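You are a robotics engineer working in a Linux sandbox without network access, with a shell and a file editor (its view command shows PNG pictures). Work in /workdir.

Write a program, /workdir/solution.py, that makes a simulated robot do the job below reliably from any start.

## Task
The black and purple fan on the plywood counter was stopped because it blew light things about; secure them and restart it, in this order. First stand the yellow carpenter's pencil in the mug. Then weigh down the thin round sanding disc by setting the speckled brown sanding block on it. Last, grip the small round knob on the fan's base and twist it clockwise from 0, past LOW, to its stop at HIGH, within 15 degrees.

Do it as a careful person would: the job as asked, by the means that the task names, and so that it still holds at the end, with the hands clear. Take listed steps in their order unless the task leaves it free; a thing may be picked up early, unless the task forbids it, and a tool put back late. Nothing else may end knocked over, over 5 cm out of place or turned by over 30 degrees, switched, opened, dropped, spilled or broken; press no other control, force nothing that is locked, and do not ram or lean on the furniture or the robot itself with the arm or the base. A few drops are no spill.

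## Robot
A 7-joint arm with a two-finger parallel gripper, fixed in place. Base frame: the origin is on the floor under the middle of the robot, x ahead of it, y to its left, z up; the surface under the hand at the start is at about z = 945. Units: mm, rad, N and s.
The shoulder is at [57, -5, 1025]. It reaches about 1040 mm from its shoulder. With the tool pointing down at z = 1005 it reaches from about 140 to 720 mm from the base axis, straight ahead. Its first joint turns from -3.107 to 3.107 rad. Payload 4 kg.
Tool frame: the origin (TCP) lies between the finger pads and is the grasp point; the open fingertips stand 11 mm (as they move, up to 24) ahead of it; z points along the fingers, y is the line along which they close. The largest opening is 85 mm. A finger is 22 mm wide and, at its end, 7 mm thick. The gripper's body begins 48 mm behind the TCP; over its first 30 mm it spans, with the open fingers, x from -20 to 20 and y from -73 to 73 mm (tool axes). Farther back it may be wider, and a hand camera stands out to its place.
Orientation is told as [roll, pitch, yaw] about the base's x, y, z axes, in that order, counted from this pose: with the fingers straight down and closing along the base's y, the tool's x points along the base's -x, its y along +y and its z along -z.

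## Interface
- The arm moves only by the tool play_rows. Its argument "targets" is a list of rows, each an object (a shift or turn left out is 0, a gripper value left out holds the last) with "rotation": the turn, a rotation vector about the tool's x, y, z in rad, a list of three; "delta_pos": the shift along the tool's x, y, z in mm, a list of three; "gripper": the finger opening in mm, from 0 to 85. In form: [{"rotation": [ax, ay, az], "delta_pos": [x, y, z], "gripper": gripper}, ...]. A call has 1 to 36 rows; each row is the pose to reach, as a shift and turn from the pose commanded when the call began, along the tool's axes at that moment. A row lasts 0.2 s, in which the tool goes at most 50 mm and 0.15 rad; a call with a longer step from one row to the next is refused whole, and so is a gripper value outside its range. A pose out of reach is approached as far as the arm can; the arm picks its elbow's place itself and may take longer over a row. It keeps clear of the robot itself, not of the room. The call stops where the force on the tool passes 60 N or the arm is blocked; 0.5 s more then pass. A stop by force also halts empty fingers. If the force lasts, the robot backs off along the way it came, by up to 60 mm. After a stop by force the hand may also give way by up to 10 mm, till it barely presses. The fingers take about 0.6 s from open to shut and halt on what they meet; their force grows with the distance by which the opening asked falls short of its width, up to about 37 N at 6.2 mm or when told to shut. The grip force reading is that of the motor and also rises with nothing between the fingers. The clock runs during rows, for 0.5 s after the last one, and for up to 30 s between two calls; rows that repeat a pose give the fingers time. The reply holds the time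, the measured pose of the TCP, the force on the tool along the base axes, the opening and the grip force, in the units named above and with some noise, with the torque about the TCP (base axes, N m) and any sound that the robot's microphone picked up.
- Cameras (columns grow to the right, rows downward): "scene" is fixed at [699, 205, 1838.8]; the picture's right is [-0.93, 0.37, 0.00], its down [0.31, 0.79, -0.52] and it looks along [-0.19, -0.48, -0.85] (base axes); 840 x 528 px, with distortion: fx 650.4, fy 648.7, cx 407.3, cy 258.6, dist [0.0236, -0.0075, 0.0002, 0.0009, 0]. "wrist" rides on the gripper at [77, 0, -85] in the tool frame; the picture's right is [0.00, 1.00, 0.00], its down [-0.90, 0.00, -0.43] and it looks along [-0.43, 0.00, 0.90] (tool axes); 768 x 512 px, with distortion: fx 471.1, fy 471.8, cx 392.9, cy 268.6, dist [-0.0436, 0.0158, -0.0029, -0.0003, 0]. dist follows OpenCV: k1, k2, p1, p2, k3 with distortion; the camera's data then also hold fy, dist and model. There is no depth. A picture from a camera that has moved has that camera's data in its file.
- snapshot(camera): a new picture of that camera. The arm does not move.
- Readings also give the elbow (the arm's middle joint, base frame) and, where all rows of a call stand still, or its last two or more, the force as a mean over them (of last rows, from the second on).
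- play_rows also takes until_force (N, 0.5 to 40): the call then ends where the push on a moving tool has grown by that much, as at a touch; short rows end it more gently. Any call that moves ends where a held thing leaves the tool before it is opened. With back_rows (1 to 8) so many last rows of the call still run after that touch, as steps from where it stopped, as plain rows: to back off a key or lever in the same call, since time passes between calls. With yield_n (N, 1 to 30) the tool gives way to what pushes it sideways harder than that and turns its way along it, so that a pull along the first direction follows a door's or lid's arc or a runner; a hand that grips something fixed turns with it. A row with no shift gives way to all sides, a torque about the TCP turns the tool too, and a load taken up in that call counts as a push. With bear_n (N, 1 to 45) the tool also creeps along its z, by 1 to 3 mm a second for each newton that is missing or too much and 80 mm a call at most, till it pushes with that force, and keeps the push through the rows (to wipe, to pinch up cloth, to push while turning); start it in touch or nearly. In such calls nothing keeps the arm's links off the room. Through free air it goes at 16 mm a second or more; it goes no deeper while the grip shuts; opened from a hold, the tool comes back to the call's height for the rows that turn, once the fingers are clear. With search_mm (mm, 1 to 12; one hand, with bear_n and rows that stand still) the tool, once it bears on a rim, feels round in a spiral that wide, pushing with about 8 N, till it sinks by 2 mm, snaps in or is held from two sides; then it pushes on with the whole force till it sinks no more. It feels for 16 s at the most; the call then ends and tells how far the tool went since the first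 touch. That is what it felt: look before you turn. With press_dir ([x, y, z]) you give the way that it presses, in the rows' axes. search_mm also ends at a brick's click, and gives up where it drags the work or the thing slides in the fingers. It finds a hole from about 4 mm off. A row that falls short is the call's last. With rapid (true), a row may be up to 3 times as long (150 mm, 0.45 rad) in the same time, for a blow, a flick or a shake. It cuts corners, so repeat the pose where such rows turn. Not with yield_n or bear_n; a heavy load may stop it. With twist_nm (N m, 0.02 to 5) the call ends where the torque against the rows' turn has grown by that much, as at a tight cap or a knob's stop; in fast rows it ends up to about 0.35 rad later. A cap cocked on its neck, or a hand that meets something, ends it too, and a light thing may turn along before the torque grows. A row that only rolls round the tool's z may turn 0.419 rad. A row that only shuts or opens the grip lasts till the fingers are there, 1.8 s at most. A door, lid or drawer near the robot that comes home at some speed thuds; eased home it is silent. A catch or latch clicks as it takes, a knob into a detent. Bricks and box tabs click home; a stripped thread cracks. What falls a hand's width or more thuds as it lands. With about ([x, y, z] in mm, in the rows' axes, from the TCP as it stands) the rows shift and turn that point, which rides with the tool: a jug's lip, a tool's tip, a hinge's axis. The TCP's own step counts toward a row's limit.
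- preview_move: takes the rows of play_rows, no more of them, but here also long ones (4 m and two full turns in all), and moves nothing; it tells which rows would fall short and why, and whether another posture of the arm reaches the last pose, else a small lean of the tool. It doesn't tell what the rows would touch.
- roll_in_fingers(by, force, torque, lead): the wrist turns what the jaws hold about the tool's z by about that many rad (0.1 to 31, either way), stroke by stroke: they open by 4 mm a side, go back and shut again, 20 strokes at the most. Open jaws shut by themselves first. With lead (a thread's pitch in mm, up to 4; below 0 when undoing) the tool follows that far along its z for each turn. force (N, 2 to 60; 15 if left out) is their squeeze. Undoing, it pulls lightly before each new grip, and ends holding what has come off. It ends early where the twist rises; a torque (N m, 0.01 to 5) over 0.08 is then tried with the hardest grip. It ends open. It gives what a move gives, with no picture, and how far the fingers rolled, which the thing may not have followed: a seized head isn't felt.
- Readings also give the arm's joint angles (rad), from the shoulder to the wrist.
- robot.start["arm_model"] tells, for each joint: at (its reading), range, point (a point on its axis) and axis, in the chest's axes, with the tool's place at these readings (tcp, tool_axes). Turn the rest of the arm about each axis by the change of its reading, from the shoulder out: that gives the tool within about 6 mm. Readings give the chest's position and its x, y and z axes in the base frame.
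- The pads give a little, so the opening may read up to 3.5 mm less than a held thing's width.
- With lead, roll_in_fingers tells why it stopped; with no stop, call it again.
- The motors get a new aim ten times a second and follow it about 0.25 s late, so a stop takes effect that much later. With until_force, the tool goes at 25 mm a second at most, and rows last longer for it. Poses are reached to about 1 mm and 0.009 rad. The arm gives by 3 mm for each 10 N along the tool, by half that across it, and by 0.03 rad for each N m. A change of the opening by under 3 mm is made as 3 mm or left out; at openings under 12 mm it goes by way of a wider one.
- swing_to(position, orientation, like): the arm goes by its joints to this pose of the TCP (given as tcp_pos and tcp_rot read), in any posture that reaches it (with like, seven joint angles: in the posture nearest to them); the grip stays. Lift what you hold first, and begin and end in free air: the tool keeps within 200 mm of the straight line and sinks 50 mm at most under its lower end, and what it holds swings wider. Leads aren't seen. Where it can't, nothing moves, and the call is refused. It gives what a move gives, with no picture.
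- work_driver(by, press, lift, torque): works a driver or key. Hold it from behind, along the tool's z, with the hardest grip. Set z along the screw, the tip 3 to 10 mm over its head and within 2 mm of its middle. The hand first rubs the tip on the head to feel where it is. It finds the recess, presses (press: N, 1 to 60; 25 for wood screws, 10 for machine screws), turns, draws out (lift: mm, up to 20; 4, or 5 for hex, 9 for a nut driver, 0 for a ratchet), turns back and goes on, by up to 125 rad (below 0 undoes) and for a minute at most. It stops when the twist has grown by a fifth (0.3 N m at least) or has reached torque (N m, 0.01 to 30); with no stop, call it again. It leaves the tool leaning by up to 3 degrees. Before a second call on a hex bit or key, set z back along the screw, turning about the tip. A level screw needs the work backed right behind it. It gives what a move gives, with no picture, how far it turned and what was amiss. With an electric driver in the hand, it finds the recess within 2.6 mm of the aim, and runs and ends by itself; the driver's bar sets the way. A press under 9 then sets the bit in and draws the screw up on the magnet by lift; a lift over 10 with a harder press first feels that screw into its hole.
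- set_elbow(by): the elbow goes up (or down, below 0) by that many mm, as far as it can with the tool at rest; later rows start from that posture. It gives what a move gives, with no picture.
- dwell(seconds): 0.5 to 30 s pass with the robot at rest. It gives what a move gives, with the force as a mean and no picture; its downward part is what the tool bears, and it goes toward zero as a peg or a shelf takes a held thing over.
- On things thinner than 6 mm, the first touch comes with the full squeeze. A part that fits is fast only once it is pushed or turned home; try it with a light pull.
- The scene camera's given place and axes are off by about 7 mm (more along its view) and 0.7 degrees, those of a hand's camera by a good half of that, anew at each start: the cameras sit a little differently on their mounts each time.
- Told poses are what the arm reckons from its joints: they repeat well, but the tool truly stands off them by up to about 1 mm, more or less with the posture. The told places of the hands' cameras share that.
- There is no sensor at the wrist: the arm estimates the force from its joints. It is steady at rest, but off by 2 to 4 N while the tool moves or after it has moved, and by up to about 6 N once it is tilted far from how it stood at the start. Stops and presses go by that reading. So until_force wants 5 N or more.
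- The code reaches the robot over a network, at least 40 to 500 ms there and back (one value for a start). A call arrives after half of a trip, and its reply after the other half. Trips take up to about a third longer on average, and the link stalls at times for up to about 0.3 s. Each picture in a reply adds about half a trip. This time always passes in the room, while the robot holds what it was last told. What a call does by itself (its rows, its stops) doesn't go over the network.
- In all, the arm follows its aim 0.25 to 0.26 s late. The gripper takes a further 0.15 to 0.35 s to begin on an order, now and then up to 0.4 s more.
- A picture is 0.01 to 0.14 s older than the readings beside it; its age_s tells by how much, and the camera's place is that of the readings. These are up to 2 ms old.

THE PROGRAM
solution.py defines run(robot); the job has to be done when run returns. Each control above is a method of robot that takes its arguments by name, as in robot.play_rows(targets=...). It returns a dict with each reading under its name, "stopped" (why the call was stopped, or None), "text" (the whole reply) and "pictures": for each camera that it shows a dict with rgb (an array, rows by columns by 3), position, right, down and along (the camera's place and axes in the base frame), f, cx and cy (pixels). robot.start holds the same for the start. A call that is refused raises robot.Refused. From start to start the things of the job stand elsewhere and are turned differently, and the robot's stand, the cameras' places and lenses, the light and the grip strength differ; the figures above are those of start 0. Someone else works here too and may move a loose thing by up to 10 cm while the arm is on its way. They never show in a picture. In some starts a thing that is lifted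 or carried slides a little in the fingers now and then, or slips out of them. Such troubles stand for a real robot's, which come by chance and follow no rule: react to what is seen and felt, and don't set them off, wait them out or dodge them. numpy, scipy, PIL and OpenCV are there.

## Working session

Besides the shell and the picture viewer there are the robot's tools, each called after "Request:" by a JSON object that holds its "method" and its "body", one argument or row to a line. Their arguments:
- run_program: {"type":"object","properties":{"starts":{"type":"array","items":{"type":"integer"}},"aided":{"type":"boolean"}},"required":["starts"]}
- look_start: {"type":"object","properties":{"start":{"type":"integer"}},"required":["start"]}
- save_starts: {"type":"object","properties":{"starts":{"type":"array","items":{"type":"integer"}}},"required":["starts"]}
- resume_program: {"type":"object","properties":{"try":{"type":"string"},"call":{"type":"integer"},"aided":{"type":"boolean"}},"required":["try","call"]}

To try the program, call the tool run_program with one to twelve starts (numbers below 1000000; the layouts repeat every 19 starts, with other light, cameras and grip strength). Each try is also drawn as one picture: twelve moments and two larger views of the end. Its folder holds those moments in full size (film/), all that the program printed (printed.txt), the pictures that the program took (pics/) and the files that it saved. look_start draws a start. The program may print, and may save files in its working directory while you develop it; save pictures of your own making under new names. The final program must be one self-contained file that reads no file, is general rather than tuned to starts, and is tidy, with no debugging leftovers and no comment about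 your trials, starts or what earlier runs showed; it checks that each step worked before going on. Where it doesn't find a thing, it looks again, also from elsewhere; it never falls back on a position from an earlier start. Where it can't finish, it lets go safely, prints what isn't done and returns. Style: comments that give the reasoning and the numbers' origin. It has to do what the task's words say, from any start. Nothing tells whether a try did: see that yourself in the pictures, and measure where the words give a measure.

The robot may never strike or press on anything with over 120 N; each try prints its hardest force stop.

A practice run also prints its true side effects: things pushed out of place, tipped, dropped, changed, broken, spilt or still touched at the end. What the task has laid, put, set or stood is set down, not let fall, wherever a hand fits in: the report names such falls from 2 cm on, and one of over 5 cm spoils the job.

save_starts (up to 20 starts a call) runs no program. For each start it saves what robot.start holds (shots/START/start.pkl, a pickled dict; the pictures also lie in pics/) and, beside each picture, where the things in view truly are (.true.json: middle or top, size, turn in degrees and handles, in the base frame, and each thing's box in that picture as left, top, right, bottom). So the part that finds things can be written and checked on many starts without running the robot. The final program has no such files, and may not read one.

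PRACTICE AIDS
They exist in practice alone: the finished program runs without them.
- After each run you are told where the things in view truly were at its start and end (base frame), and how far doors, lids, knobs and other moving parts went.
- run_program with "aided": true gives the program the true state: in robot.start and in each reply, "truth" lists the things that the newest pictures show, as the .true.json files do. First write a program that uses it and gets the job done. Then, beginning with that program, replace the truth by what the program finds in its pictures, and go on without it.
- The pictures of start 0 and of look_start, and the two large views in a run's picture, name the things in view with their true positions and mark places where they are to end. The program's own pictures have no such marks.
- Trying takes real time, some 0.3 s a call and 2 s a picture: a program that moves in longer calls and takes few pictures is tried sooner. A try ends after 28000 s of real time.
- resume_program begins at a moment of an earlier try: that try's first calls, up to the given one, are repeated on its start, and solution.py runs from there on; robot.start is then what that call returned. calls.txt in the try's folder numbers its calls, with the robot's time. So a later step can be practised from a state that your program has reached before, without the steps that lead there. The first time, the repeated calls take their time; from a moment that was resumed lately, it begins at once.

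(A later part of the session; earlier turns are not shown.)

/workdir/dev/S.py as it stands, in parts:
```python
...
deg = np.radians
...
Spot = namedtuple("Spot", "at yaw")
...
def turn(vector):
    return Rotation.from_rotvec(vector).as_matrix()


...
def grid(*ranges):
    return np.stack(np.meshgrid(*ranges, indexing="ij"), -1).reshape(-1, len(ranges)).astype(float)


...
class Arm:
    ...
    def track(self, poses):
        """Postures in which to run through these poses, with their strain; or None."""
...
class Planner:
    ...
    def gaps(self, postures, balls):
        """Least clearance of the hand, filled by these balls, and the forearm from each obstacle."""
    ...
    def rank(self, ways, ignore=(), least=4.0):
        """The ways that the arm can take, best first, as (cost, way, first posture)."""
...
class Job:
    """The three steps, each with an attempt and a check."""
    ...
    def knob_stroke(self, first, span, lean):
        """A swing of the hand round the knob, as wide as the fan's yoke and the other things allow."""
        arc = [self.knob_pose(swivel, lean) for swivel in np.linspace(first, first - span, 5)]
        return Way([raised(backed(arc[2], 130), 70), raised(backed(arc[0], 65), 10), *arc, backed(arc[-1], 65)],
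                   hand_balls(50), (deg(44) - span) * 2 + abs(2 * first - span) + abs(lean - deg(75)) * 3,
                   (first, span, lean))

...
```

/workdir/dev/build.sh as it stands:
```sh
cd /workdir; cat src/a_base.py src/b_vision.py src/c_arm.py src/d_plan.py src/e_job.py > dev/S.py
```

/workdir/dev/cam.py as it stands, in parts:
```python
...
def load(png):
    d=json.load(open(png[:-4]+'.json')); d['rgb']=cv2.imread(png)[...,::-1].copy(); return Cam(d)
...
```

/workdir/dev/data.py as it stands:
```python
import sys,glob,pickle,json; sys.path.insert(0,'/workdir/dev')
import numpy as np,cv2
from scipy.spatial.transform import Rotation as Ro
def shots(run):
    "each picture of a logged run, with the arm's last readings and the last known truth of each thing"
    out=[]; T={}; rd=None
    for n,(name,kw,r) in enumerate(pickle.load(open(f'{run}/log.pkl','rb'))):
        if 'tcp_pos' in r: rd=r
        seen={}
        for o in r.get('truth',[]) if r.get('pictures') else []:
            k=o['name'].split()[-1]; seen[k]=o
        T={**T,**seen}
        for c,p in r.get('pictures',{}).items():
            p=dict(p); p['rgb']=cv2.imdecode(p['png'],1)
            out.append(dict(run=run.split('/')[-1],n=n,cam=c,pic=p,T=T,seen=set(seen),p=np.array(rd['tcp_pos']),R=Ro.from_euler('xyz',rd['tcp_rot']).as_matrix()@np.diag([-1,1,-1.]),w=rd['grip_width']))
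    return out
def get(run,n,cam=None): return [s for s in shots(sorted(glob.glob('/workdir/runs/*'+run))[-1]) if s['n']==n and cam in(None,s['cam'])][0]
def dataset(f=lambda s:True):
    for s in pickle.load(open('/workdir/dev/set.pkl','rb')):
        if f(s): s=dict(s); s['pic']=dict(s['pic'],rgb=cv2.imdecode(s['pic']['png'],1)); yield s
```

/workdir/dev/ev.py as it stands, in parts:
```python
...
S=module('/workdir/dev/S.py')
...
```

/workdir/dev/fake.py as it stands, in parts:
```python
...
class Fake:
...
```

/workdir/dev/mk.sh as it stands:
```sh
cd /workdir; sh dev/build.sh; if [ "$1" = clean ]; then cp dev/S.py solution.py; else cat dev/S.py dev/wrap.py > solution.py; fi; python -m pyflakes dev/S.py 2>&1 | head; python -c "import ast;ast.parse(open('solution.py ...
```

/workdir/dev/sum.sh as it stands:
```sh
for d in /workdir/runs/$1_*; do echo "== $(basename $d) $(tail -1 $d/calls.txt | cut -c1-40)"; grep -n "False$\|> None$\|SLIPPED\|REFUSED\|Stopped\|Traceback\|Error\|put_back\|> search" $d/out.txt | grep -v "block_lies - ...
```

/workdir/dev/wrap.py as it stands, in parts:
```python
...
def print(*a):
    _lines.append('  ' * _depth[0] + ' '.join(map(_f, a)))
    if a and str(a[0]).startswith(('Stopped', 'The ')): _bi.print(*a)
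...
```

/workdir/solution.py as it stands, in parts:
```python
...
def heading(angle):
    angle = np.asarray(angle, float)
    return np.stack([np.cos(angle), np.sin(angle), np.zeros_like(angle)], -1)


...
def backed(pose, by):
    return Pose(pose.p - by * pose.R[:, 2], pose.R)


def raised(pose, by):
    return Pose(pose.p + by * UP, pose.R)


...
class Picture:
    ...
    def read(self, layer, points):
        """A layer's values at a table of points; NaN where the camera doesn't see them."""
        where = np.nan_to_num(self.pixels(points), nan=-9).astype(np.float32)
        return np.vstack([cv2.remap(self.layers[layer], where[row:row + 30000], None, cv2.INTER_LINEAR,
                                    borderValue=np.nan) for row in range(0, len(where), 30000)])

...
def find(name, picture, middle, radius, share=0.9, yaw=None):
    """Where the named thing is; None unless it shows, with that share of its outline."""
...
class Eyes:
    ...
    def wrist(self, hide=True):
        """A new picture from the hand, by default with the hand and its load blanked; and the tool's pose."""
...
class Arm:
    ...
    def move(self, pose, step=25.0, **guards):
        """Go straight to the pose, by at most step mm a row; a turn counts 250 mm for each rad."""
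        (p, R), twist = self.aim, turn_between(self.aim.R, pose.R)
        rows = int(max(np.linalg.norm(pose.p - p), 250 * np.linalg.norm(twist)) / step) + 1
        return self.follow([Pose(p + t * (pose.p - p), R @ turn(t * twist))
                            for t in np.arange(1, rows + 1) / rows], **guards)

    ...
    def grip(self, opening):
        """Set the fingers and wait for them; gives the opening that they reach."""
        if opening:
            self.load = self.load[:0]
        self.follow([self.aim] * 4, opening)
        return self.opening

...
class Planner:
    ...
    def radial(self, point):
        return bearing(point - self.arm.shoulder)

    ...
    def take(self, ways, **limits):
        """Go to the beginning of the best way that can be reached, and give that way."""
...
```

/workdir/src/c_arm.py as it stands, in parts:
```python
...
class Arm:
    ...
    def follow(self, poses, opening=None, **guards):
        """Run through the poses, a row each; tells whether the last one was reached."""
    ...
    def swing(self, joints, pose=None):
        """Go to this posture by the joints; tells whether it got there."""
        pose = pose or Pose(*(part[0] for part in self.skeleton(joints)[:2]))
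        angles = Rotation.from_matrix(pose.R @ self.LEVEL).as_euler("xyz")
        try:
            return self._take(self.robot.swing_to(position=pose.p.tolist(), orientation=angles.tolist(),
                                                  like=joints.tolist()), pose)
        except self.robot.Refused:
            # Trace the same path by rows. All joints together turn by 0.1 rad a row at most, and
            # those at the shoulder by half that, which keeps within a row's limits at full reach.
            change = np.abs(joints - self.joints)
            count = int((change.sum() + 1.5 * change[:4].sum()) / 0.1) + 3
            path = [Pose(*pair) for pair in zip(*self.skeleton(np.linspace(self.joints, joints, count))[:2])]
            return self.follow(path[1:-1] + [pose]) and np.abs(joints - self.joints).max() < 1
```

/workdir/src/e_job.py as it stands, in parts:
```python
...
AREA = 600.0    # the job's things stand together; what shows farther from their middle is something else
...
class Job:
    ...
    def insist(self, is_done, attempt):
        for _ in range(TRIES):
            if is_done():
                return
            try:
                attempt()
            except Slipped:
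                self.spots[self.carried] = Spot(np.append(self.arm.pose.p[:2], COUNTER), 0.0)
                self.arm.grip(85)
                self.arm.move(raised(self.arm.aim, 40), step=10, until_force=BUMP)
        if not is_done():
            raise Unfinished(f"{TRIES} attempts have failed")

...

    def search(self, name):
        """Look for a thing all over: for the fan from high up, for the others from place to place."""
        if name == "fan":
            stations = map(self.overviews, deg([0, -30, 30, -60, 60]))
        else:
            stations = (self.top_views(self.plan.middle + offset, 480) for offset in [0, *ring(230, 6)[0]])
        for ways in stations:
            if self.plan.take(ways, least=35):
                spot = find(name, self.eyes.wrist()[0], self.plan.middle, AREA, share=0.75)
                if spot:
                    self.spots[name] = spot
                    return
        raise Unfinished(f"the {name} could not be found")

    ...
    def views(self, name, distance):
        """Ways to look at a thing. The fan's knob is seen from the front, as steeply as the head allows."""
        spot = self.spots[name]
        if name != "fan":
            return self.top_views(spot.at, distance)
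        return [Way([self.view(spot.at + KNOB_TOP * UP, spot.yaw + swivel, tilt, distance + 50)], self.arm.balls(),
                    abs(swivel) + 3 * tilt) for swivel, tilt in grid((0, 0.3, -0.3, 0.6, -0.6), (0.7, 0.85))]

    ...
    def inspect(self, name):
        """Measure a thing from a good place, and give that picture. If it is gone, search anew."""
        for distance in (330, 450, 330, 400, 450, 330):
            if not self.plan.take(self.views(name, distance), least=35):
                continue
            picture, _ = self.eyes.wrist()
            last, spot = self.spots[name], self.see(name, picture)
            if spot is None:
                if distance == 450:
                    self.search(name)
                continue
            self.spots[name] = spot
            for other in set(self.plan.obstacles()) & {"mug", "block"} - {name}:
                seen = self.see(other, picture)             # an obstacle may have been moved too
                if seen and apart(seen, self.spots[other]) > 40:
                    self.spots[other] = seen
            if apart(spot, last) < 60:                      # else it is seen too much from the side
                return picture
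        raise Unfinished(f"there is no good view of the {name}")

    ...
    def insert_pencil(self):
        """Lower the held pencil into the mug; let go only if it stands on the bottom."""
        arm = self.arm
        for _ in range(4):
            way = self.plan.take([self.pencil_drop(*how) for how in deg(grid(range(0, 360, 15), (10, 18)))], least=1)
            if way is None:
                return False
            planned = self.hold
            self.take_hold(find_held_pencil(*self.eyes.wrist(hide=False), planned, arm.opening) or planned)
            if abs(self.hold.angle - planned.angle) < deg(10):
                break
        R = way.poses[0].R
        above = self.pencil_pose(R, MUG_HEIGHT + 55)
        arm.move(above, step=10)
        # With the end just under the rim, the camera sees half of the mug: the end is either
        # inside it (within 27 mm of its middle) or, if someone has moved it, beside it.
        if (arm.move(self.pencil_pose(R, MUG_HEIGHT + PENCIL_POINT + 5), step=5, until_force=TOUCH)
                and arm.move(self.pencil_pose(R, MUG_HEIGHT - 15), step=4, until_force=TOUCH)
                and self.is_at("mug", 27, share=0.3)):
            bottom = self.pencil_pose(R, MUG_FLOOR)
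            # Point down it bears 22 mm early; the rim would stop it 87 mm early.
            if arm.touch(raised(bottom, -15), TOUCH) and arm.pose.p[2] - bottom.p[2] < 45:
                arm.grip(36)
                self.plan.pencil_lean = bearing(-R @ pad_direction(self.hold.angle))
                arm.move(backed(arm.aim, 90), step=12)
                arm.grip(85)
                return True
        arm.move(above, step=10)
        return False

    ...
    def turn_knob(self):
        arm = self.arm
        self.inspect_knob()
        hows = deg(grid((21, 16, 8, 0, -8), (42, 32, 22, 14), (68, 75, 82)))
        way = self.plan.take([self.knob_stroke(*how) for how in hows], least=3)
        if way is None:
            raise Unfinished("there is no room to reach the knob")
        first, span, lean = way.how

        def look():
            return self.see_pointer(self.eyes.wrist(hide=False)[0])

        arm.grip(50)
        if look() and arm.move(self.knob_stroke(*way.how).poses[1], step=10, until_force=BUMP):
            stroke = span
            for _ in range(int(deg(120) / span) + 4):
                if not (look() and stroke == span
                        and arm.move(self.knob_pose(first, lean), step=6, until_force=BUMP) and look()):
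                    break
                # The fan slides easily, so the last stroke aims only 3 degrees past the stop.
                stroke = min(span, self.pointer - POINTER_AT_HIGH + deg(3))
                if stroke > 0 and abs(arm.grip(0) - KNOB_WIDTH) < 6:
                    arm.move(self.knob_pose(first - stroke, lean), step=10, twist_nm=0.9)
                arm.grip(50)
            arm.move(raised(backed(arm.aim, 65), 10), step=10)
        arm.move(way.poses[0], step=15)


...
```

```bash
cd /workdir; sed -n '/> plan_block/,/block_lies -> True/p' runs/016_start99/out.txt | grep "take\|grip\|play_rows\|block_lies\|fit block\|>" | cut -c1-105 | head -40; cat > dev/t5.py <<'E'
from ev import *
from fake import Fake
r=[x for x in pickle.load(open('mc.pkl','rb')) if 'noknob' in x[3]][0]
sp={k:S.Spot(*v) for k,v in r[4].items()}; print({k:((v.at-sp['fan'].at)@S.turn(sp['fan'].yaw*S.UP)).round() for k,v in sp.items()})
J=S.Job(Fake(S,r[0])); J.spots.update(sp); J.spots['block']=sp['disc']; J.plan.middle=np.median([s.at for s in sp.values()],0)
for first in (40,32,21,8,-8,-16,-24):
  for lean in (55,62,68,75,82):
    w=J.knob_stroke(*S.deg([first,14,lean])); t=J.arm.track(w.poses)
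    print(first,lean,t and {k:round(v) for k,v in J.plan.gaps(t[0],w.balls).items() if k in('fan','mug')},end=' | ')
  print()
E
cd dev; python t5.py
```

```text
> plan_block
> pick_block
  take -> Way[ 3.1  0.3 30. ][ 654.2 -172.9 1078. ]
   fit block [ 644.7 -170.7  172.2] 0.53 shown 1.00 err [-0.29 -0.69] true yaw 172.0 z 960.0
  close_in block -> Way[ 3.1  0.3 30. ][ 655.2 -172.1 1078. ]
   fit block [ 648.2 -173.    -4.2] 0.22 shown 0.50 err [ 3.17 -2.98] true yaw 172.0 z 960.0
  is_at block -> True
  # 58 grip 62.1 [0.4 1.5 1.9]
> set_block
  take -> Way0.[ 706.5 -144.  1020.4]
  # 61 play_rows t 146. z 971. stopped in row 25: the force on the tool changed by as much  []
  # 63 play_rows t 149.2 z 970.9 stopped in row 7: the force on the tool changed by as much a []
  # 64 grip 84.7 [-0.3  2.3  1.5]
> inspect disc
  take -> Way0.[ 761.   -81.8 1151.2]
   fit block [ 669.  -160.7   27.8] 0.14 shown 0.32 err [-12.   -2.7] true yaw -152.0 z 960.0
 fit block [ 850.5 -132.8   31.4] 0. shown 1.00 err [169.5  25.2] true yaw -152.0 z 960.0
block_lies -> False
> inspect block
  take -> Way0.[ 663.9 -134.5 1168.9]
   fit block [ 677.8 -158.7   28. ] 0.48 shown 1.00 err [-3.21 -0.74] true yaw -152.0 z 960.0
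> plan_block
> pick_block
  take -> Way[0.   0.56 0.  ][ 642.7 -177.4 1070.6]
   fit block [ 679.5 -159.6   28.6] 0.54 shown 1.00 err [-1.5  -1.64] true yaw -152.0 z 960.0
  close_in block -> Way[0.   0.56 0.  ][ 644.6 -178.7 1070.6]
   fit block [ 680.3 -158.6   27.8] 0.39 shown 0.65 err [-0.66 -0.65] true yaw -152.0 z 960.0
  is_at block -> True
  # 75 grip 62.1 [1.  1.1 3.9]
> set_block
  take -> Way0.[ 856.2  -93.8 1023.2]
  # 81 grip 84.7 [0.1 2.2 1.5]
> inspect disc
  take -> Way0.[ 761.8  -82.  1151.2]
   fit block [860.9 -93.9   8.4] 0.48 shown 1.00 err [-2.12 -0.95] true yaw -172.0 z 962.0
 fit block [860.9 -93.7   8.1] 0.48 shown 1.00 err [-2.14 -0.69] true yaw -172.0 z 962.0
block_lies -> True
{'pencil': array([-455.,  186.,    0.]), 'block': array([-167.,  200.,    0.]), 'disc': array([-177.,  385.,    0.]), 'mug': array([-307.,  105.,    0.]), 'fan': array([0., 0., 0.])}
40 55 None | 40 62 {'fan': -11, 'mug': 144} | 40 68 {'fan': -12, 'mug': 142} | 40 75 {'fan': -10, 'mug': 137} | 40 82 {'fan': -8, 'mug': 127} | 
32 55 {'fan': -9, 'mug': 141} | 32 62 {'fan': -2, 'mug': 125} | 32 68 {'fan': 0, 'mug': 114} | 32 75 {'fan': -2, 'mug': 106} | 32 82 {'fan': -2, 'mug': 99} | 
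21 55 {'fan': -4, 'mug': 111} | 21 62 {'fan': 5, 'mug': 90} | 21 68 {'fan': 7, 'mug': 72} | 21 75 {'fan': 7, 'mug': 56} | 21 82 {'fan': 7, 'mug': 50} | 
8 55 {'fan': 0, 'mug': 87} | 8 62 {'fan': 6, 'mug': 57} | 8 68 {'fan': 7, 'mug': 30} | 8 75 {'fan': 7, 'mug': 1} | 8 82 {'fan': 7, 'mug': -19} | 
-8 55 {'fan': -5, 'mug': 78} | -8 62 None | -8 68 {'fan': 5, 'mug': 17} | -8 75 {'fan': 6, 'mug': -18} | -8 82 {'fan': 6, 'mug': -51} | 
-16 55 {'fan': -8, 'mug': 78} | -16 62 {'fan': 0, 'mug': 47} | -16 68 {'fan': -2, 'mug': 17} | -16 75 {'fan': -3, 'mug': -18} | -16 82 {'fan': -3, 'mug': -51} | 
-24 55 {'fan': -12, 'mug': 79} | -24 62 {'fan': -11, 'mug': 49} | -24 68 {'fan': -9, 'mug': 19} | -24 75 {'fan': -6, 'mug': -15} | -24 82 {'fan': -6, 'mug': -48} | 
```

```bash
cd /workdir/dev; cat >> t5.py <<'E'
print('---')
for lean_p in (0,1.5,3,4.5):
  J.plan.pencil_lean=lean_p
  for hows in ((68,75,82),(62,)):
    R=J.plan.rank([J.knob_stroke(*h) for h in S.deg(S.grid((21,16,8,0,-8),(42,32,22,14),hows))],least=3); print(lean_p,hows,len(R),R and np.degrees(R[0][1].how).round())
w=J.knob_stroke(*S.deg([21,14,68])); print(J.plan.gaps(J.arm.track(w.poses)[0],w.balls))
E
python t5.py | sed -n '/---/,$p'
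```

```text
---
0 (68, 75, 82) 5 [16. 14. 75.]
0 (62,) 9 [16. 14. 62.]
1.5 (68, 75, 82) 5 [16. 14. 75.]
1.5 (62,) 11 [21. 42. 62.]
3 (68, 75, 82) 3 [16. 14. 75.]
3 (62,) 11 [21. 42. 62.]
4.5 (68, 75, 82) 0 []
4.5 (62,) 3 [16. 14. 62.]
{'fan': np.float64(6.572593185184587), 'mug': np.float64(71.59539848601351), 'block': np.float64(295.79385592292977), 'pencil': np.float64(25.56762282846617), 'counter': np.float64(37.55648527778976), 'room': np.float64(0.3743410585866229)}
```

```bash
cd /workdir && python - <<'E'
p='src/e_job.py'; s=open(p).read()
def rep(a,b):
    global s
    assert s.count(a)==1,(s.count(a),a)
    s=s.replace(a,b)
rep('''                self.arm.grip(85)
                self.arm.move(raised(self.arm.aim, 40)''','''                self.arm.move(raised(self.arm.aim, 40)''')
rep('''                arm.move(backed(arm.aim, 90), step=12)
                arm.grip(85)
''','''                arm.move(backed(arm.aim, 90), step=12)
''')
rep('''    def search(self, name):''','''    def picture_from(self, ways):
        """A picture from the best of these poses, where there is room to open the fingers; or None."""
        if not self.plan.take(ways, least=35):
            return None
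        if not self.arm.holds and self.arm.opening < 80:
            self.arm.grip(85)
        return self.eyes.wrist()[0]

    def search(self, name):''')
rep('''            if self.plan.take(ways, least=35):
                spot = find(name, self.eyes.wrist()[0], self.plan.middle, AREA, share=0.75)
                if spot:
                    self.spots[name] = spot
                    return
''','''            picture = self.picture_from(ways)
            spot = picture and find(name, picture, self.plan.middle, AREA, share=0.75)
            if spot:
                self.spots[name] = spot
                return
''')
rep('''            if not self.plan.take(self.views(name, distance), least=35):
                continue
            picture, _ = self.eyes.wrist()
''','''            picture = self.picture_from(self.views(name, distance))
            if picture is None:
                continue
''')
rep("(68, 75, 82)))","(62, 68, 75, 82)))")
open(p,'w').write(s)
E
cat > dev/faults.py <<'E'

# ---- development fault injection
_fired = set()
def _once(k):
    if k in _fired: return False
    _fired.add(k); return True
_ins = Job.insert_pencil
def _ins2(self):
    if _once('pencil'):
        self.arm.move(raised(self.arm.aim, 70)); load = self.arm.load
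        self.arm.grip(30); self.arm.load = load; self.arm.grip(0)
    return _ins(self)
Job.insert_pencil = _ins2
_set = Job.set_block
def _set2(self, drops):
    if _once('block'):
        self.arm.move(raised(self.arm.aim, 90)); load = self.arm.load
        self.arm.grip(75); self.arm.load = load; self.arm.grip(0); self.arm.grip(0)
    if _once('disc'):
        d = self.spots['disc']; self.spots['disc'] = Spot(d.at + 65 * heading(self.plan.radial(d.at) + 2.0), 0.0)
    return _set(self, drops)
Job.set_block = _set2
_ks = Job.knob_stroke
Job.knob_stroke = lambda self, a, b, lean: _ks(self, a, b, lean)._replace(cost=_ks(self, a, b, lean).cost + 9 * (lean > deg(63)))
E
sh dev/mk.sh 2>&1 | tail -1; cat dev/faults.py >> solution.py
```

```text
1230 dev/S.py
```

Request:
{"method": "run_program", "body": {
  "starts": [115,116,121,125],
  "aided": true
}}

```text
start 115: the program ran to its end; ended at 344 s after 146 calls; force stops 0; side effects: none; picture: runs/018_start115/film.png
truly, at the start (base frame, mm): carpenter pencil middle [441.0, -262.0, 948.0], turned -86.0 degrees; mug middle [520.0, 58.0, 992.0], turned -60.0 degrees; sanding block middle [515.0, -274.0, 960.0], turned -94.0 degrees; spare sanding disc middle [550.0, -139.0, 946.0], turned 177.0 degrees; jobsite fan speed dial middle [601.0, -512.0, 995.0], turned to 0.0 degrees (shut 0.0, open 120.0)
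truly, at the end (base frame, mm): carpenter pencil middle [514.0, 98.0, 1031.0], turned -92.0 degrees; mug middle [520.0, 58.0, 992.0], turned -60.0 degrees; sanding block middle [550.0, -138.0, 962.0], turned -1.0 degrees; spare sanding disc middle [550.0, -139.0, 946.0], turned 177.0 degrees; jobsite fan speed dial middle [601.0, -512.0, 995.0], turned to 120.0 degrees (shut 0.0, open 120.0); jobsite fan rotor middle [652.0, -539.0, 1201.0], turned to 226977.8 degrees (shut 0.0, open 360.0); jobsite fan head middle [659.0, -542.0, 1197.0], turned to 27.2 degrees (shut -20.0, open 60.0)
truly, parts that move: jobsite fan speed dial turns from 0 (shut) to 120 (open) degrees: 0 at the start, 0 to 120 on the way, 120 at the end; jobsite fan rotor turns from 0 (shut) to 360 (open) degrees: 0 at the start, 0 to 226978 on the way, 226978 at the end; jobsite fan head turns from -20 (shut) to 60 (open) degrees: 27 at the start, 27 to 27.2 on the way, 27.2 at the end; jobsite fan battery release catch turns from 0 (shut) to 14 (open) degrees: -0 at the start, -0 to -0 on the way, -0 at the end

start 116: the program ran to its end; ended at 328 s after 139 calls; force stops 0; side effects: none; picture: runs/018_start116/film.png
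truly, at the start (base frame, mm): carpenter pencil middle [387.0, -260.0, 948.0], turned 110.0 degrees; mug middle [396.0, 113.0, 992.0], turned -151.0 degrees; sanding block middle [640.0, -267.0, 960.0], turned 103.0 degrees; spare sanding disc middle [662.0, -33.0, 946.0], turned 98.0 degrees; jobsite fan speed dial middle [654.0, -512.0, 995.0], turned to 0.0 degrees (shut 0.0, open 120.0)
truly, at the end (base frame, mm): carpenter pencil middle [405.0, 138.0, 1018.0], turned 113.0 degrees; mug middle [396.0, 113.0, 992.0], turned -151.0 degrees; sanding block middle [665.0, -31.0, 962.0], turned 162.0 degrees; spare sanding disc middle [662.0, -33.0, 946.0], turned 98.0 degrees; jobsite fan speed dial middle [654.0, -512.0, 995.0], turned to 120.0 degrees (shut 0.0, open 120.0)
truly, parts that move: jobsite fan speed dial turns from 0 (shut) to 120 (open) degrees: 0 at the start, 0 to 120 on the way, 120 at the end; jobsite fan rotor turns from 0 (shut) to 360 (open) degrees: 0 at the start, 0 to 156896 on the way, 156896 at the end; jobsite fan head turns from -20 (shut) to 60 (open) degrees: 27 at the start, 27 to 27.2 on the way, 27.2 at the end; jobsite fan battery release catch turns from 0 (shut) to 14 (open) degrees: -0 at the start, -0 to -0 on the way, -0 at the end

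start 121: the program ran to its end; ended at 427 s after 187 calls; force stops 0; side effects: none; picture: runs/018_start121/film.png
truly, at the start (base frame, mm): carpenter pencil middle [370.0, 467.0, 948.0], turned -90.0 degrees; mug middle [303.0, 477.0, 992.0], turned -94.0 degrees; sanding block middle [171.0, 586.0, 960.0], turned 89.0 degrees; spare sanding disc middle [35.0, 781.0, 946.0], turned 42.0 degrees; jobsite fan speed dial middle [562.0, 714.0, 995.0], turned to 0.0 degrees (shut 0.0, open 120.0)
truly, at the end (base frame, mm): carpenter pencil middle [317.0, 494.0, 1015.0], turned -6.0 degrees; mug middle [303.0, 477.0, 992.0], turned -94.0 degrees; sanding block middle [33.0, 782.0, 962.0], turned 107.0 degrees; spare sanding disc middle [35.0, 781.0, 946.0], turned 42.0 degrees; jobsite fan speed dial middle [562.0, 714.0, 995.0], turned to 120.0 degrees (shut 0.0, open 120.0)
truly, parts that move: jobsite fan speed dial turns from 0 (shut) to 120 (open) degrees: 0 at the start, 0 to 120 on the way, 120 at the end; jobsite fan rotor turns from 0 (shut) to 360 (open) degrees: 0 at the start, 0 to 354724 on the way, 354724 at the end; jobsite fan head turns from -20 (shut) to 60 (open) degrees: 27 at the start, 27 to 27.4 on the way, 27.4 at the end

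start 125: the program ran to its end; ended at 362 s after 148 calls; force stops 0; side effects: none; picture: runs/018_start125/film.png
truly, at the start (base frame, mm): carpenter pencil middle [392.0, -247.0, 948.0], turned 69.0 degrees; mug middle [432.0, 107.0, 992.0], turned -6.0 degrees; sanding block middle [506.0, -174.0, 960.0], turned 26.0 degrees; spare sanding disc middle [582.0, -26.0, 946.0], turned 173.0 degrees; jobsite fan speed dial middle [620.0, -512.0, 995.0], turned to 0.0 degrees (shut 0.0, open 120.0)
truly, at the end (base frame, mm): carpenter pencil middle [417.0, 133.0, 1031.0], turned -91.0 degrees; mug middle [432.0, 107.0, 992.0], turned -6.0 degrees; sanding block middle [582.0, -21.0, 962.0], turned 12.0 degrees; spare sanding disc middle [582.0, -26.0, 946.0], turned 173.0 degrees; jobsite fan speed dial middle [620.0, -512.0, 995.0], turned to 119.0 degrees (shut 0.0, open 120.0)
truly, parts that move: jobsite fan speed dial turns from 0 (shut) to 120 (open) degrees: 0 at the start, 0 to 119 on the way, 119 at the end; jobsite fan rotor turns from 0 (shut) to 360 (open) degrees: 0 at the start, 0 to 200843 on the way, 200843 at the end; jobsite fan head turns from -20 (shut) to 60 (open) degrees: 27 at the start, 27 to 27.2 on the way, 27.2 at the end; jobsite fan battery release catch turns from 0 (shut) to 14 (open) degrees: -0 at the start, -0 to -0 on the way, -0 at the end
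```

```bash
cd /workdir && sh dev/sum.sh 018 | grep -v '^$' | cut -c1-330; for s in 115 116 121 125; do grep -A9 "> turn_knob" runs/018_start$s/out.txt | grep "take -> Way\[" ; sed -n '/> turn_knob/,$p' runs/018_start$s/out.txt | grep "Way\[\|stopped"; done | cut -c1-100; sed -n '/SLIPPED/,/> insert/p' runs/018_start121/out.txt | grep -v "swing t\|wrist$\|fit mug\|fit block" | cut -c1-110 | head -50
```

```text
== 018_start115 146 344.2 s swing_to
== 018_start116 139 327.5 s swing_to
== 018_start121 182 426.7 s play_rows
7:> search pencil;8: REFUSED swing_to it found no way there; nothing moved from [ 0.24 0.29 -0.36 0.94 0.11 1.93 2.59] to [ 1.3 0.17 0. 1.03 0. 1.34 -0. ] [ 204.4 519.3 1296.5];105: REFUSED swing_to it found no way there; nothing moved from [ 1.56 0.63 -0.02 0.84 0.67 1.82 1.42] to [1.44 0.12 0. 1.03 0. 1.2 0.51] [ 131.4 553.9 1
== 018_start125 147 362.2 s swing_to
83: REFUSED swing_to it found no way there; nothing moved from [-0.74 0.32 0.03 0.82 -0.27 1.58 0.99] to [-0.39 0.17 0. 1.54 -0.89 1.8 -1.22] [ 414. 106. 1215.5];
  take -> Way[0.28 0.56 1.08][ 490.5 -454.  1135.7]
  take -> Way[0.37 0.73 1.08][ 542.5 -456.4 1135.7]
  take -> Way[0.37 0.24 1.08][ 529.8  592.2 1135.7]
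  take -> Way[0.28 0.56 1.08][ 509.8 -455.4 1135.7]
```

```bash
cd /workdir && grep "grip \|^> \|block_lies\|fit pencil\|fit disc" runs/018_start115/out.txt | sed -n '8,52p' | cut -c1-92 | sed 's/ true yaw.*//; s/\[[^]]*\]$//' | tr -s ' ' | tr '\n' ';'; python - <<'E'
p='src/c_arm.py'; s=open(p).read()
a='''            # Trace the same path by rows. All joints together turn by 0.1 rad a row at most, and
            # those at the shoulder by half that, which keeps within a row's limits at full reach.
'''
b='''            # Trace the same path by rows, feeling for whatever may be in the way. The first four
            # joints turn by 0.04 rad a row at most, which keeps within a row's 50 mm at full reach.
'''
assert a in s; s=s.replace(a,b)
a="return self.follow(path[1:-1] + [pose]) and"; assert a in s
s=s.replace(a,"return self.follow(path[1:-1] + [pose], until_force=20) and")
open(p,'w').write(s)
E
sh dev/mk.sh 2>&1 | tail -1
```

```text
 # 11 grip 27.2 ; fit pencil [ 441.1 -261.1 94.6] 0.99 shown 1.00 err ; fit pencil [ 441.6 -261.4 94.8] 0.97 shown 1.00 err ; # 19 grip 15.2 ;# 22 grip 30. ;# 23 grip 0. ;> inspect mug; # 26 grip 85.2 ;> pick_pencil; fit pencil [ 432.3 -256.8 109.9] 1. shown 1.00 err ; # 31 grip 35.5 ; fit pencil [ 432.2 -256.1 110.3] 1. shown 1.00 err ; fit pencil [ 432. -256.1 -69.7] 1. shown 1.00 err ; # 39 grip 15.2 ;> insert_pencil; # 51 grip 36. ;> inspect mug; # 55 grip 85.2 ;> inspect disc; fit disc [ 549.9 -140. 0. ] 0.95 shown 1.00 err ;block_lies -> False;> inspect block;> plan_block;> pick_block; # 66 grip 62.5 ;# 70 grip 0. ;> inspect disc; # 73 grip 85.2 ; fit disc [ 550.1 -139.5 0. ] 0.95 shown 1.00 err ;block_lies -> False;> inspect block;> plan_block;> pick_block; # 82 grip 62. ;> set_block; # 89 grip 84.8 ;> inspect disc; fit disc [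 550.2 -138.9 0. ] 0.68 shown 1.00 err ; fit disc [ 549.1 -138. 0. ] 0.68 shown 1.00 err ;block_lies -> False;> inspect block;> plan_block;> pick_block; # 102 grip 62.5 ;> set_block;1230 dev/S.py
```

Request:
{"method": "run_program", "body": {
  "starts": [133,134,135,136,137,138,139,140,141,142],
  "aided": true
}}

```text
start 133: the program ran to its end; ended at 223 s after 94 calls; force stops 0; side effects: none; picture: runs/019_start133/film.png
truly, at the start (base frame, mm): carpenter pencil middle [614.0, -264.0, 948.0], turned -11.0 degrees; mug middle [628.0, -141.0, 992.0], turned -81.0 degrees; sanding block middle [472.0, -258.0, 960.0], turned 69.0 degrees; spare sanding disc middle [740.0, -127.0, 946.0], turned 180.0 degrees; jobsite fan speed dial middle [747.0, -539.0, 995.0], turned to 0.0 degrees (shut 0.0, open 120.0)
truly, at the end (base frame, mm): carpenter pencil middle [637.0, -102.0, 1031.0], turned -123.0 degrees; mug middle [628.0, -141.0, 992.0], turned -81.0 degrees; sanding block middle [754.0, -124.0, 962.0], turned 140.0 degrees; spare sanding disc middle [740.0, -127.0, 946.0], turned 180.0 degrees; jobsite fan speed dial middle [747.0, -538.0, 995.0], turned to 120.0 degrees (shut 0.0, open 120.0)
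truly, parts that move: jobsite fan speed dial turns from 0 (shut) to 120 (open) degrees: 0 at the start, 0 to 120 on the way, 120 at the end; jobsite fan rotor turns from 0 (shut) to 360 (open) degrees: 0 at the start, 0 to 202716 on the way, 202716 at the end; jobsite fan head turns from -20 (shut) to 60 (open) degrees: 27 at the start, 27 to 27.2 on the way, 27.2 at the end; jobsite fan battery release catch turns from 0 (shut) to 14 (open) degrees: -0 at the start, -0 to -0 on the way, -0 at the end

start 134: the program ran to its end; ended at 240 s after 103 calls; force stops 0; side effects: none; picture: runs/019_start134/film.png
truly, at the start (base frame, mm): carpenter pencil middle [441.0, -262.0, 948.0], turned -86.0 degrees; mug middle [520.0, 58.0, 992.0], turned -60.0 degrees; sanding block middle [515.0, -274.0, 960.0], turned -94.0 degrees; spare sanding disc middle [550.0, -139.0, 946.0], turned 177.0 degrees; jobsite fan speed dial middle [601.0, -512.0, 995.0], turned to 0.0 degrees (shut 0.0, open 120.0)
truly, at the end (base frame, mm): carpenter pencil middle [512.0, 98.0, 1031.0], turned -91.0 degrees; mug middle [520.0, 58.0, 992.0], turned -60.0 degrees; sanding block middle [551.0, -138.0, 962.0], turned -32.0 degrees; spare sanding disc middle [550.0, -139.0, 946.0], turned 177.0 degrees; jobsite fan speed dial middle [601.0, -512.0, 995.0], turned to 120.0 degrees (shut 0.0, open 120.0); jobsite fan rotor middle [652.0, -539.0, 1201.0], turned to 247160.5 degrees (shut 0.0, open 360.0); jobsite fan head middle [659.0, -543.0, 1197.0], turned to 27.3 degrees (shut -20.0, open 60.0)
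truly, parts that move: jobsite fan speed dial turns from 0 (shut) to 120 (open) degrees: 0 at the start, 0 to 120 on the way, 120 at the end; jobsite fan rotor turns from 0 (shut) to 360 (open) degrees: 0 at the start, 0 to 247160 on the way, 247160 at the end; jobsite fan head turns from -20 (shut) to 60 (open) degrees: 27 at the start, 27 to 27.3 on the way, 27.3 at the end; jobsite fan battery release catch turns from 0 (shut) to 14 (open) degrees: -0 at the start, -0 to -0 on the way, -0 at the end

start 135: the program ran to its end; ended at 234 s after 91 calls; force stops 0; side effects: none; picture: runs/019_start135/film.png
truly, at the start (base frame, mm): carpenter pencil middle [387.0, -260.0, 948.0], turned 110.0 degrees; mug middle [396.0, 113.0, 992.0], turned -151.0 degrees; sanding block middle [640.0, -267.0, 960.0], turned 103.0 degrees; spare sanding disc middle [662.0, -33.0, 946.0], turned 98.0 degrees; jobsite fan speed dial middle [654.0, -512.0, 995.0], turned to 0.0 degrees (shut 0.0, open 120.0)
truly, at the end (base frame, mm): carpenter pencil middle [411.0, 136.0, 1016.0], turned 100.0 degrees; mug middle [396.0, 113.0, 992.0], turned -151.0 degrees; sanding block middle [663.0, -33.0, 962.0], turned 162.0 degrees; spare sanding disc middle [662.0, -33.0, 946.0], turned 98.0 degrees; jobsite fan speed dial middle [654.0, -512.0, 995.0], turned to 120.0 degrees (shut 0.0, open 120.0); jobsite fan rotor middle [705.0, -539.0, 1201.0], turned to 247011.6 degrees (shut 0.0, open 360.0)
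truly, parts that move: jobsite fan speed dial turns from 0 (shut) to 120 (open) degrees: 0 at the start, 0 to 120 on the way, 120 at the end; jobsite fan rotor turns from 0 (shut) to 360 (open) degrees: 0 at the start, 0 to 247012 on the way, 247012 at the end; jobsite fan head turns from -20 (shut) to 60 (open) degrees: 27 at the start, 27 to 27.2 on the way, 27.2 at the end; jobsite fan battery release catch turns from 0 (shut) to 14 (open) degrees: -0 at the start, -0 to -0 on the way, -0 at the end

start 136: the program ran to its end; ended at 256 s after 105 calls; force stops 0; side effects: none; picture: runs/019_start136/film.png
truly, at the start (base frame, mm): carpenter pencil middle [409.0, -255.0, 948.0], turned -97.0 degrees; mug middle [442.0, 73.0, 992.0], turned -42.0 degrees; sanding block middle [481.0, -245.0, 960.0], turned -86.0 degrees; spare sanding disc middle [734.0, -210.0, 946.0], turned 121.0 degrees; jobsite fan speed dial middle [560.0, -512.0, 995.0], turned to 0.0 degrees (shut 0.0, open 120.0); jobsite fan rotor middle [611.0, -539.0, 1201.0], turned to 0.0 degrees (shut 0.0, open 360.0); jobsite fan head middle [618.0, -543.0, 1197.0], turned to 27.0 degrees (shut -20.0, open 60.0)
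truly, at the end (base frame, mm): carpenter pencil middle [430.0, 98.0, 1016.0], turned 85.0 degrees; mug middle [442.0, 73.0, 992.0], turned -42.0 degrees; sanding block middle [737.0, -209.0, 962.0], turned -47.0 degrees; spare sanding disc middle [734.0, -210.0, 946.0], turned 121.0 degrees; jobsite fan speed dial middle [560.0, -511.0, 995.0], turned to 120.0 degrees (shut 0.0, open 120.0); jobsite fan rotor middle [611.0, -539.0, 1201.0], turned to 223379.6 degrees (shut 0.0, open 360.0); jobsite fan head middle [618.0, -542.0, 1197.0], turned to 27.2 degrees (shut -20.0, open 60.0)
truly, parts that move: jobsite fan speed dial turns from 0 (shut) to 120 (open) degrees: 0 at the start, 0 to 120 on the way, 120 at the end; jobsite fan rotor turns from 0 (shut) to 360 (open) degrees: 0 at the start, 0 to 223380 on the way, 223380 at the end; jobsite fan head turns from -20 (shut) to 60 (open) degrees: 27 at the start, 27 to 27.2 on the way, 27.2 at the end; jobsite fan battery release catch turns from 0 (shut) to 14 (open) degrees: -0 at the start, -0 to -0 on the way, -0 at the end

start 137: the program ran to its end; ended at 261 s after 110 calls; force stops 0; side effects: none; picture: runs/019_start137/film.png
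truly, at the start (base frame, mm): carpenter pencil middle [479.0, -356.0, 948.0], turned 66.0 degrees; mug middle [508.0, -142.0, 992.0], turned 1.0 degrees; sanding block middle [645.0, -170.0, 960.0], turned 172.0 degrees; spare sanding disc middle [861.0, -92.0, 946.0], turned 101.0 degrees; jobsite fan speed dial middle [699.0, -512.0, 995.0], turned to 0.0 degrees (shut 0.0, open 120.0)
truly, at the end (base frame, mm): carpenter pencil middle [499.0, -122.0, 1021.0], turned 64.0 degrees; mug middle [508.0, -142.0, 992.0], turned 1.0 degrees; sanding block middle [864.0, -90.0, 962.0], turned -157.0 degrees; spare sanding disc middle [861.0, -92.0, 946.0], turned 101.0 degrees; jobsite fan speed dial middle [699.0, -513.0, 995.0], turned to 120.0 degrees (shut 0.0, open 120.0)
truly, parts that move: jobsite fan speed dial turns from 0 (shut) to 120 (open) degrees: 0 at the start, 0 to 120 on the way, 120 at the end; jobsite fan rotor turns from 0 (shut) to 360 (open) degrees: 0 at the start, 0 to 157205 on the way, 157205 at the end; jobsite fan head turns from -20 (shut) to 60 (open) degrees: 27 at the start, 27 to 27.2 on the way, 27.2 at the end; jobsite fan battery release catch turns from 0 (shut) to 14 (open) degrees: -0 at the start, -0 to -0 on the way, -0 at the end

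start 138: the program ran to its end; ended at 234 s after 90 calls; force stops 0; side effects: none; picture: runs/019_start138/film.png
truly, at the start (base frame, mm): carpenter pencil middle [177.0, -393.0, 948.0], turned 54.0 degrees; mug middle [376.0, -374.0, 992.0], turned -67.0 degrees; sanding block middle [271.0, -572.0, 960.0], turned -63.0 degrees; spare sanding disc middle [472.0, -706.0, 946.0], turned 65.0 degrees; jobsite fan speed dial middle [143.0, -867.0, 995.0], turned to 0.0 degrees (shut 0.0, open 120.0)
truly, at the end (base frame, mm): carpenter pencil middle [386.0, -348.0, 1020.0], turned 30.0 degrees; mug middle [376.0, -374.0, 992.0], turned -67.0 degrees; sanding block middle [474.0, -709.0, 962.0], turned -60.0 degrees; spare sanding disc middle [472.0, -706.0, 946.0], turned 65.0 degrees; jobsite fan speed dial middle [141.0, -868.0, 995.0], turned to 120.0 degrees (shut 0.0, open 120.0)
truly, parts that move: jobsite fan speed dial turns from 0 (shut) to 120 (open) degrees: 0 at the start, 0 to 120 on the way, 120 at the end; jobsite fan rotor turns from 0 (shut) to 360 (open) degrees: 0 at the start, 0 to 229931 on the way, 229931 at the end; jobsite fan head turns from -20 (shut) to 60 (open) degrees: 27 at the start, 27 to 27.2 on the way, 27.2 at the end; jobsite fan battery release catch turns from 0 (shut) to 14 (open) degrees: -0 at the start, -0 to -0 on the way, -0 at the end

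start 139: the program ran to its end; ended at 258 s after 103 calls; force stops 0; side effects: none; picture: runs/019_start139/film.png
truly, at the start (base frame, mm): carpenter pencil middle [397.0, -191.0, 948.0], turned 19.0 degrees; mug middle [402.0, 63.0, 992.0], turned 101.0 degrees; sanding block middle [579.0, -270.0, 960.0], turned 79.0 degrees; spare sanding disc middle [706.0, -244.0, 946.0], turned 110.0 degrees; jobsite fan speed dial middle [600.0, -512.0, 995.0], turned to 0.0 degrees (shut 0.0, open 120.0)
truly, at the end (base frame, mm): carpenter pencil middle [406.0, 70.0, 1031.0], turned -92.0 degrees; mug middle [402.0, 63.0, 992.0], turned 101.0 degrees; sanding block middle [709.0, -244.0, 962.0], turned 145.0 degrees; spare sanding disc middle [706.0, -244.0, 946.0], turned 110.0 degrees; jobsite fan speed dial middle [600.0, -512.0, 995.0], turned to 120.0 degrees (shut 0.0, open 120.0); jobsite fan rotor middle [651.0, -539.0, 1201.0], turned to 260622.1 degrees (shut 0.0, open 360.0); jobsite fan head middle [658.0, -543.0, 1197.0], turned to 27.3 degrees (shut -20.0, open 60.0)
truly, parts that move: jobsite fan speed dial turns from 0 (shut) to 120 (open) degrees: 0 at the start, 0 to 120 on the way, 120 at the end; jobsite fan rotor turns from 0 (shut) to 360 (open) degrees: 0 at the start, 0 to 260622 on the way, 260622 at the end; jobsite fan head turns from -20 (shut) to 60 (open) degrees: 27 at the start, 27 to 27.3 on the way, 27.3 at the end; jobsite fan battery release catch turns from 0 (shut) to 14 (open) degrees: -0 at the start, -0 to -0 on the way, -0 at the end

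start 140: the program ran to its end; ended at 304 s after 149 calls; force stops 0; side effects: none; picture: runs/019_start140/film.png
truly, at the start (base frame, mm): carpenter pencil middle [370.0, 467.0, 948.0], turned -90.0 degrees; mug middle [303.0, 477.0, 992.0], turned -94.0 degrees; sanding block middle [171.0, 586.0, 960.0], turned 89.0 degrees; spare sanding disc middle [35.0, 781.0, 946.0], turned 42.0 degrees; jobsite fan speed dial middle [562.0, 714.0, 995.0], turned to 0.0 degrees (shut 0.0, open 120.0)
truly, at the end (base frame, mm): carpenter pencil middle [326.0, 490.0, 1022.0], turned -13.0 degrees; mug middle [303.0, 477.0, 992.0], turned -94.0 degrees; sanding block middle [35.0, 785.0, 962.0], turned 92.0 degrees; spare sanding disc middle [35.0, 781.0, 946.0], turned 42.0 degrees; jobsite fan speed dial middle [562.0, 714.0, 995.0], turned to 120.0 degrees (shut 0.0, open 120.0)
truly, parts that move: jobsite fan speed dial turns from 0 (shut) to 120 (open) degrees: 0 at the start, 0 to 120 on the way, 120 at the end; jobsite fan rotor turns from 0 (shut) to 360 (open) degrees: 0 at the start, 0 to 276320 on the way, 276320 at the end; jobsite fan head turns from -20 (shut) to 60 (open) degrees: 27 at the start, 27 to 27.3 on the way, 27.3 at the end; peninsula far cabinet top drawer slides from 0 (shut) to 410 (open) mm: 0 at the start, 0 to 0 on the way, 0 at the end; jobsite fan battery release catch turns from 0 (shut) to 14 (open) degrees: -0 at the start, -0 to -0 on the way, -0 at the end

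start 141: the program ran to its end; ended at 227 s after 105 calls; force stops 0; side effects: none; picture: runs/019_start141/film.png
truly, at the start (base frame, mm): carpenter pencil middle [326.0, -318.0, 948.0], turned -68.0 degrees; mug middle [392.0, -107.0, 992.0], turned -71.0 degrees; sanding block middle [456.0, -326.0, 960.0], turned 46.0 degrees; spare sanding disc middle [601.0, -208.0, 946.0], turned -175.0 degrees; jobsite fan speed dial middle [555.0, -562.0, 995.0], turned to 0.0 degrees (shut 0.0, open 120.0)
truly, at the end (base frame, mm): carpenter pencil middle [396.0, -68.0, 1031.0], turned -119.0 degrees; mug middle [392.0, -107.0, 992.0], turned -71.0 degrees; sanding block middle [603.0, -208.0, 962.0], turned -6.0 degrees; spare sanding disc middle [601.0, -208.0, 946.0], turned -175.0 degrees; jobsite fan speed dial middle [555.0, -561.0, 995.0], turned to 120.0 degrees (shut 0.0, open 120.0); jobsite fan rotor middle [606.0, -588.0, 1201.0], turned to 220409.7 degrees (shut 0.0, open 360.0); jobsite fan head middle [613.0, -592.0, 1197.0], turned to 27.2 degrees (shut -20.0, open 60.0); jobsite fan middle [608.0, -589.0, 1083.0], turned -118.0 degrees; battery pack middle [662.0, -615.0, 1005.0], turned -118.0 degrees; jobsite fan battery release catch middle [689.0, -565.0, 1008.0], turned to -0.0 degrees (shut 0.0, open 14.0)
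truly, parts that move: jobsite fan speed dial turns from 0 (shut) to 120 (open) degrees: 0 at the start, 0 to 120 on the way, 120 at the end; jobsite fan rotor turns from 0 (shut) to 360 (open) degrees: 0 at the start, 0 to 220410 on the way, 220410 at the end; jobsite fan head turns from -20 (shut) to 60 (open) degrees: 27 at the start, 27 to 27.2 on the way, 27.2 at the end; jobsite fan battery release catch turns from 0 (shut) to 14 (open) degrees: -0 at the start, -0 to -0 on the way, -0 at the end

start 142: the program ran to its end; ended at 330 s after 145 calls; force stops 0; side effects: none; picture: runs/019_start142/film.png
truly, at the start (base frame, mm): carpenter pencil middle [380.0, -184.0, 948.0], turned -85.0 degrees; mug middle [499.0, -253.0, 992.0], turned 98.0 degrees; sanding block middle [640.0, -307.0, 960.0], turned -152.0 degrees; spare sanding disc middle [719.0, -139.0, 946.0], turned 150.0 degrees; jobsite fan speed dial middle [694.0, -562.0, 995.0], turned to 0.0 degrees (shut 0.0, open 120.0)
truly, at the end (base frame, mm): carpenter pencil middle [495.0, -294.0, 1031.0], turned 69.0 degrees; mug middle [499.0, -253.0, 992.0], turned 99.0 degrees; sanding block middle [721.0, -138.0, 962.0], turned -162.0 degrees; spare sanding disc middle [719.0, -139.0, 946.0], turned 150.0 degrees; jobsite fan speed dial middle [694.0, -562.0, 995.0], turned to 120.0 degrees (shut 0.0, open 120.0)
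truly, parts that move: jobsite fan speed dial turns from 0 (shut) to 120 (open) degrees: 0 at the start, 0 to 120 on the way, 120 at the end; jobsite fan rotor turns from 0 (shut) to 360 (open) degrees: 0 at the start, 0 to 304285 on the way, 304285 at the end; jobsite fan head turns from -20 (shut) to 60 (open) degrees: 27 at the start, 27 to 27.3 on the way, 27.3 at the end; jobsite fan battery release catch turns from 0 (shut) to 14 (open) degrees: -0 at the start, -0 to -0 on the way, -0 at the end
```

```bash
cd /workdir && sh dev/sum.sh 019; wc -l src/*.py; cat dev/mk.sh
```

```text
== 019_start133 93 222.7 s swing_to
55: REFUSED swing_to it found no way there; nothing moved from [-0.49 0.1 0.01 1.27 -0.46 1.15 0.07] to [-0.62 0.62 0. 0.75 -0.84 1.78 -1.66] [ 624. -124.3 1219.1];

== 019_start134 103 239.8 s swing_to

== 019_start135 91 233.8 s swing_to

== 019_start136 105 256.1 s swing_to
97: is_at block -> False;98:pick_block -> False;153: find_pointer -> None;154: > search fan;

== 019_start137 110 260.9 s swing_to
7:> search pencil;

== 019_start138 90 233.4 s swing_to

== 019_start139 103 257.6 s swing_to

== 019_start140 147 303.5 s swing_to
65: REFUSED swing_to it found no way there; nothing moved from [ 1.57 0.63 -0.03 0.83 0.67 1.83 1.42] to [1.44 0.12 0. 1.03 0. 1.2 0.51] [ 130.5 554.3 1349.9];97: is_at block -> False;98:pick_block -> False;114: REFUSED swing_to it found no way there; nothing moved from [ 1.41 0.32 0.04 1.14 -0.02 1.33 0.01] to [ 1.42 0.17 0. 0.94 0. 1.69 -0. ] [ 129.9 451.4 1288.9];132: SLIPPED;133: SLIPPED;

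== 019_start141 105 227.0 s play_rows
7:> search block;177: take -> None;

== 019_start142 144 330.3 s swing_to
55: REFUSED swing_to it found no way there; nothing moved from [ 0.12 -0.03 0.05 1.54 0.67 1.36 -1.01] to [-0.1 0.47 0. 1. 0.82 1.76 1.53] [ 504. -268.6 1219.1];98: is_at block -> False;99:pick_block -> False;129: is_at block -> False;130:pick_block -> False;

  110 src/a_base.py
  328 src/b_vision.py
  218 src/c_arm.py
  110 src/d_plan.py
  464 src/e_job.py
 1230 total
cd /workdir; sh dev/build.sh; if [ "$1" = clean ]; then cp dev/S.py solution.py; else cat dev/S.py dev/wrap.py > solution.py; fi; python -m pyflakes dev/S.py 2>&1 | head; python -c "import ast;ast.parse(open('solution.py').read())"; wc -l dev/S.py
```

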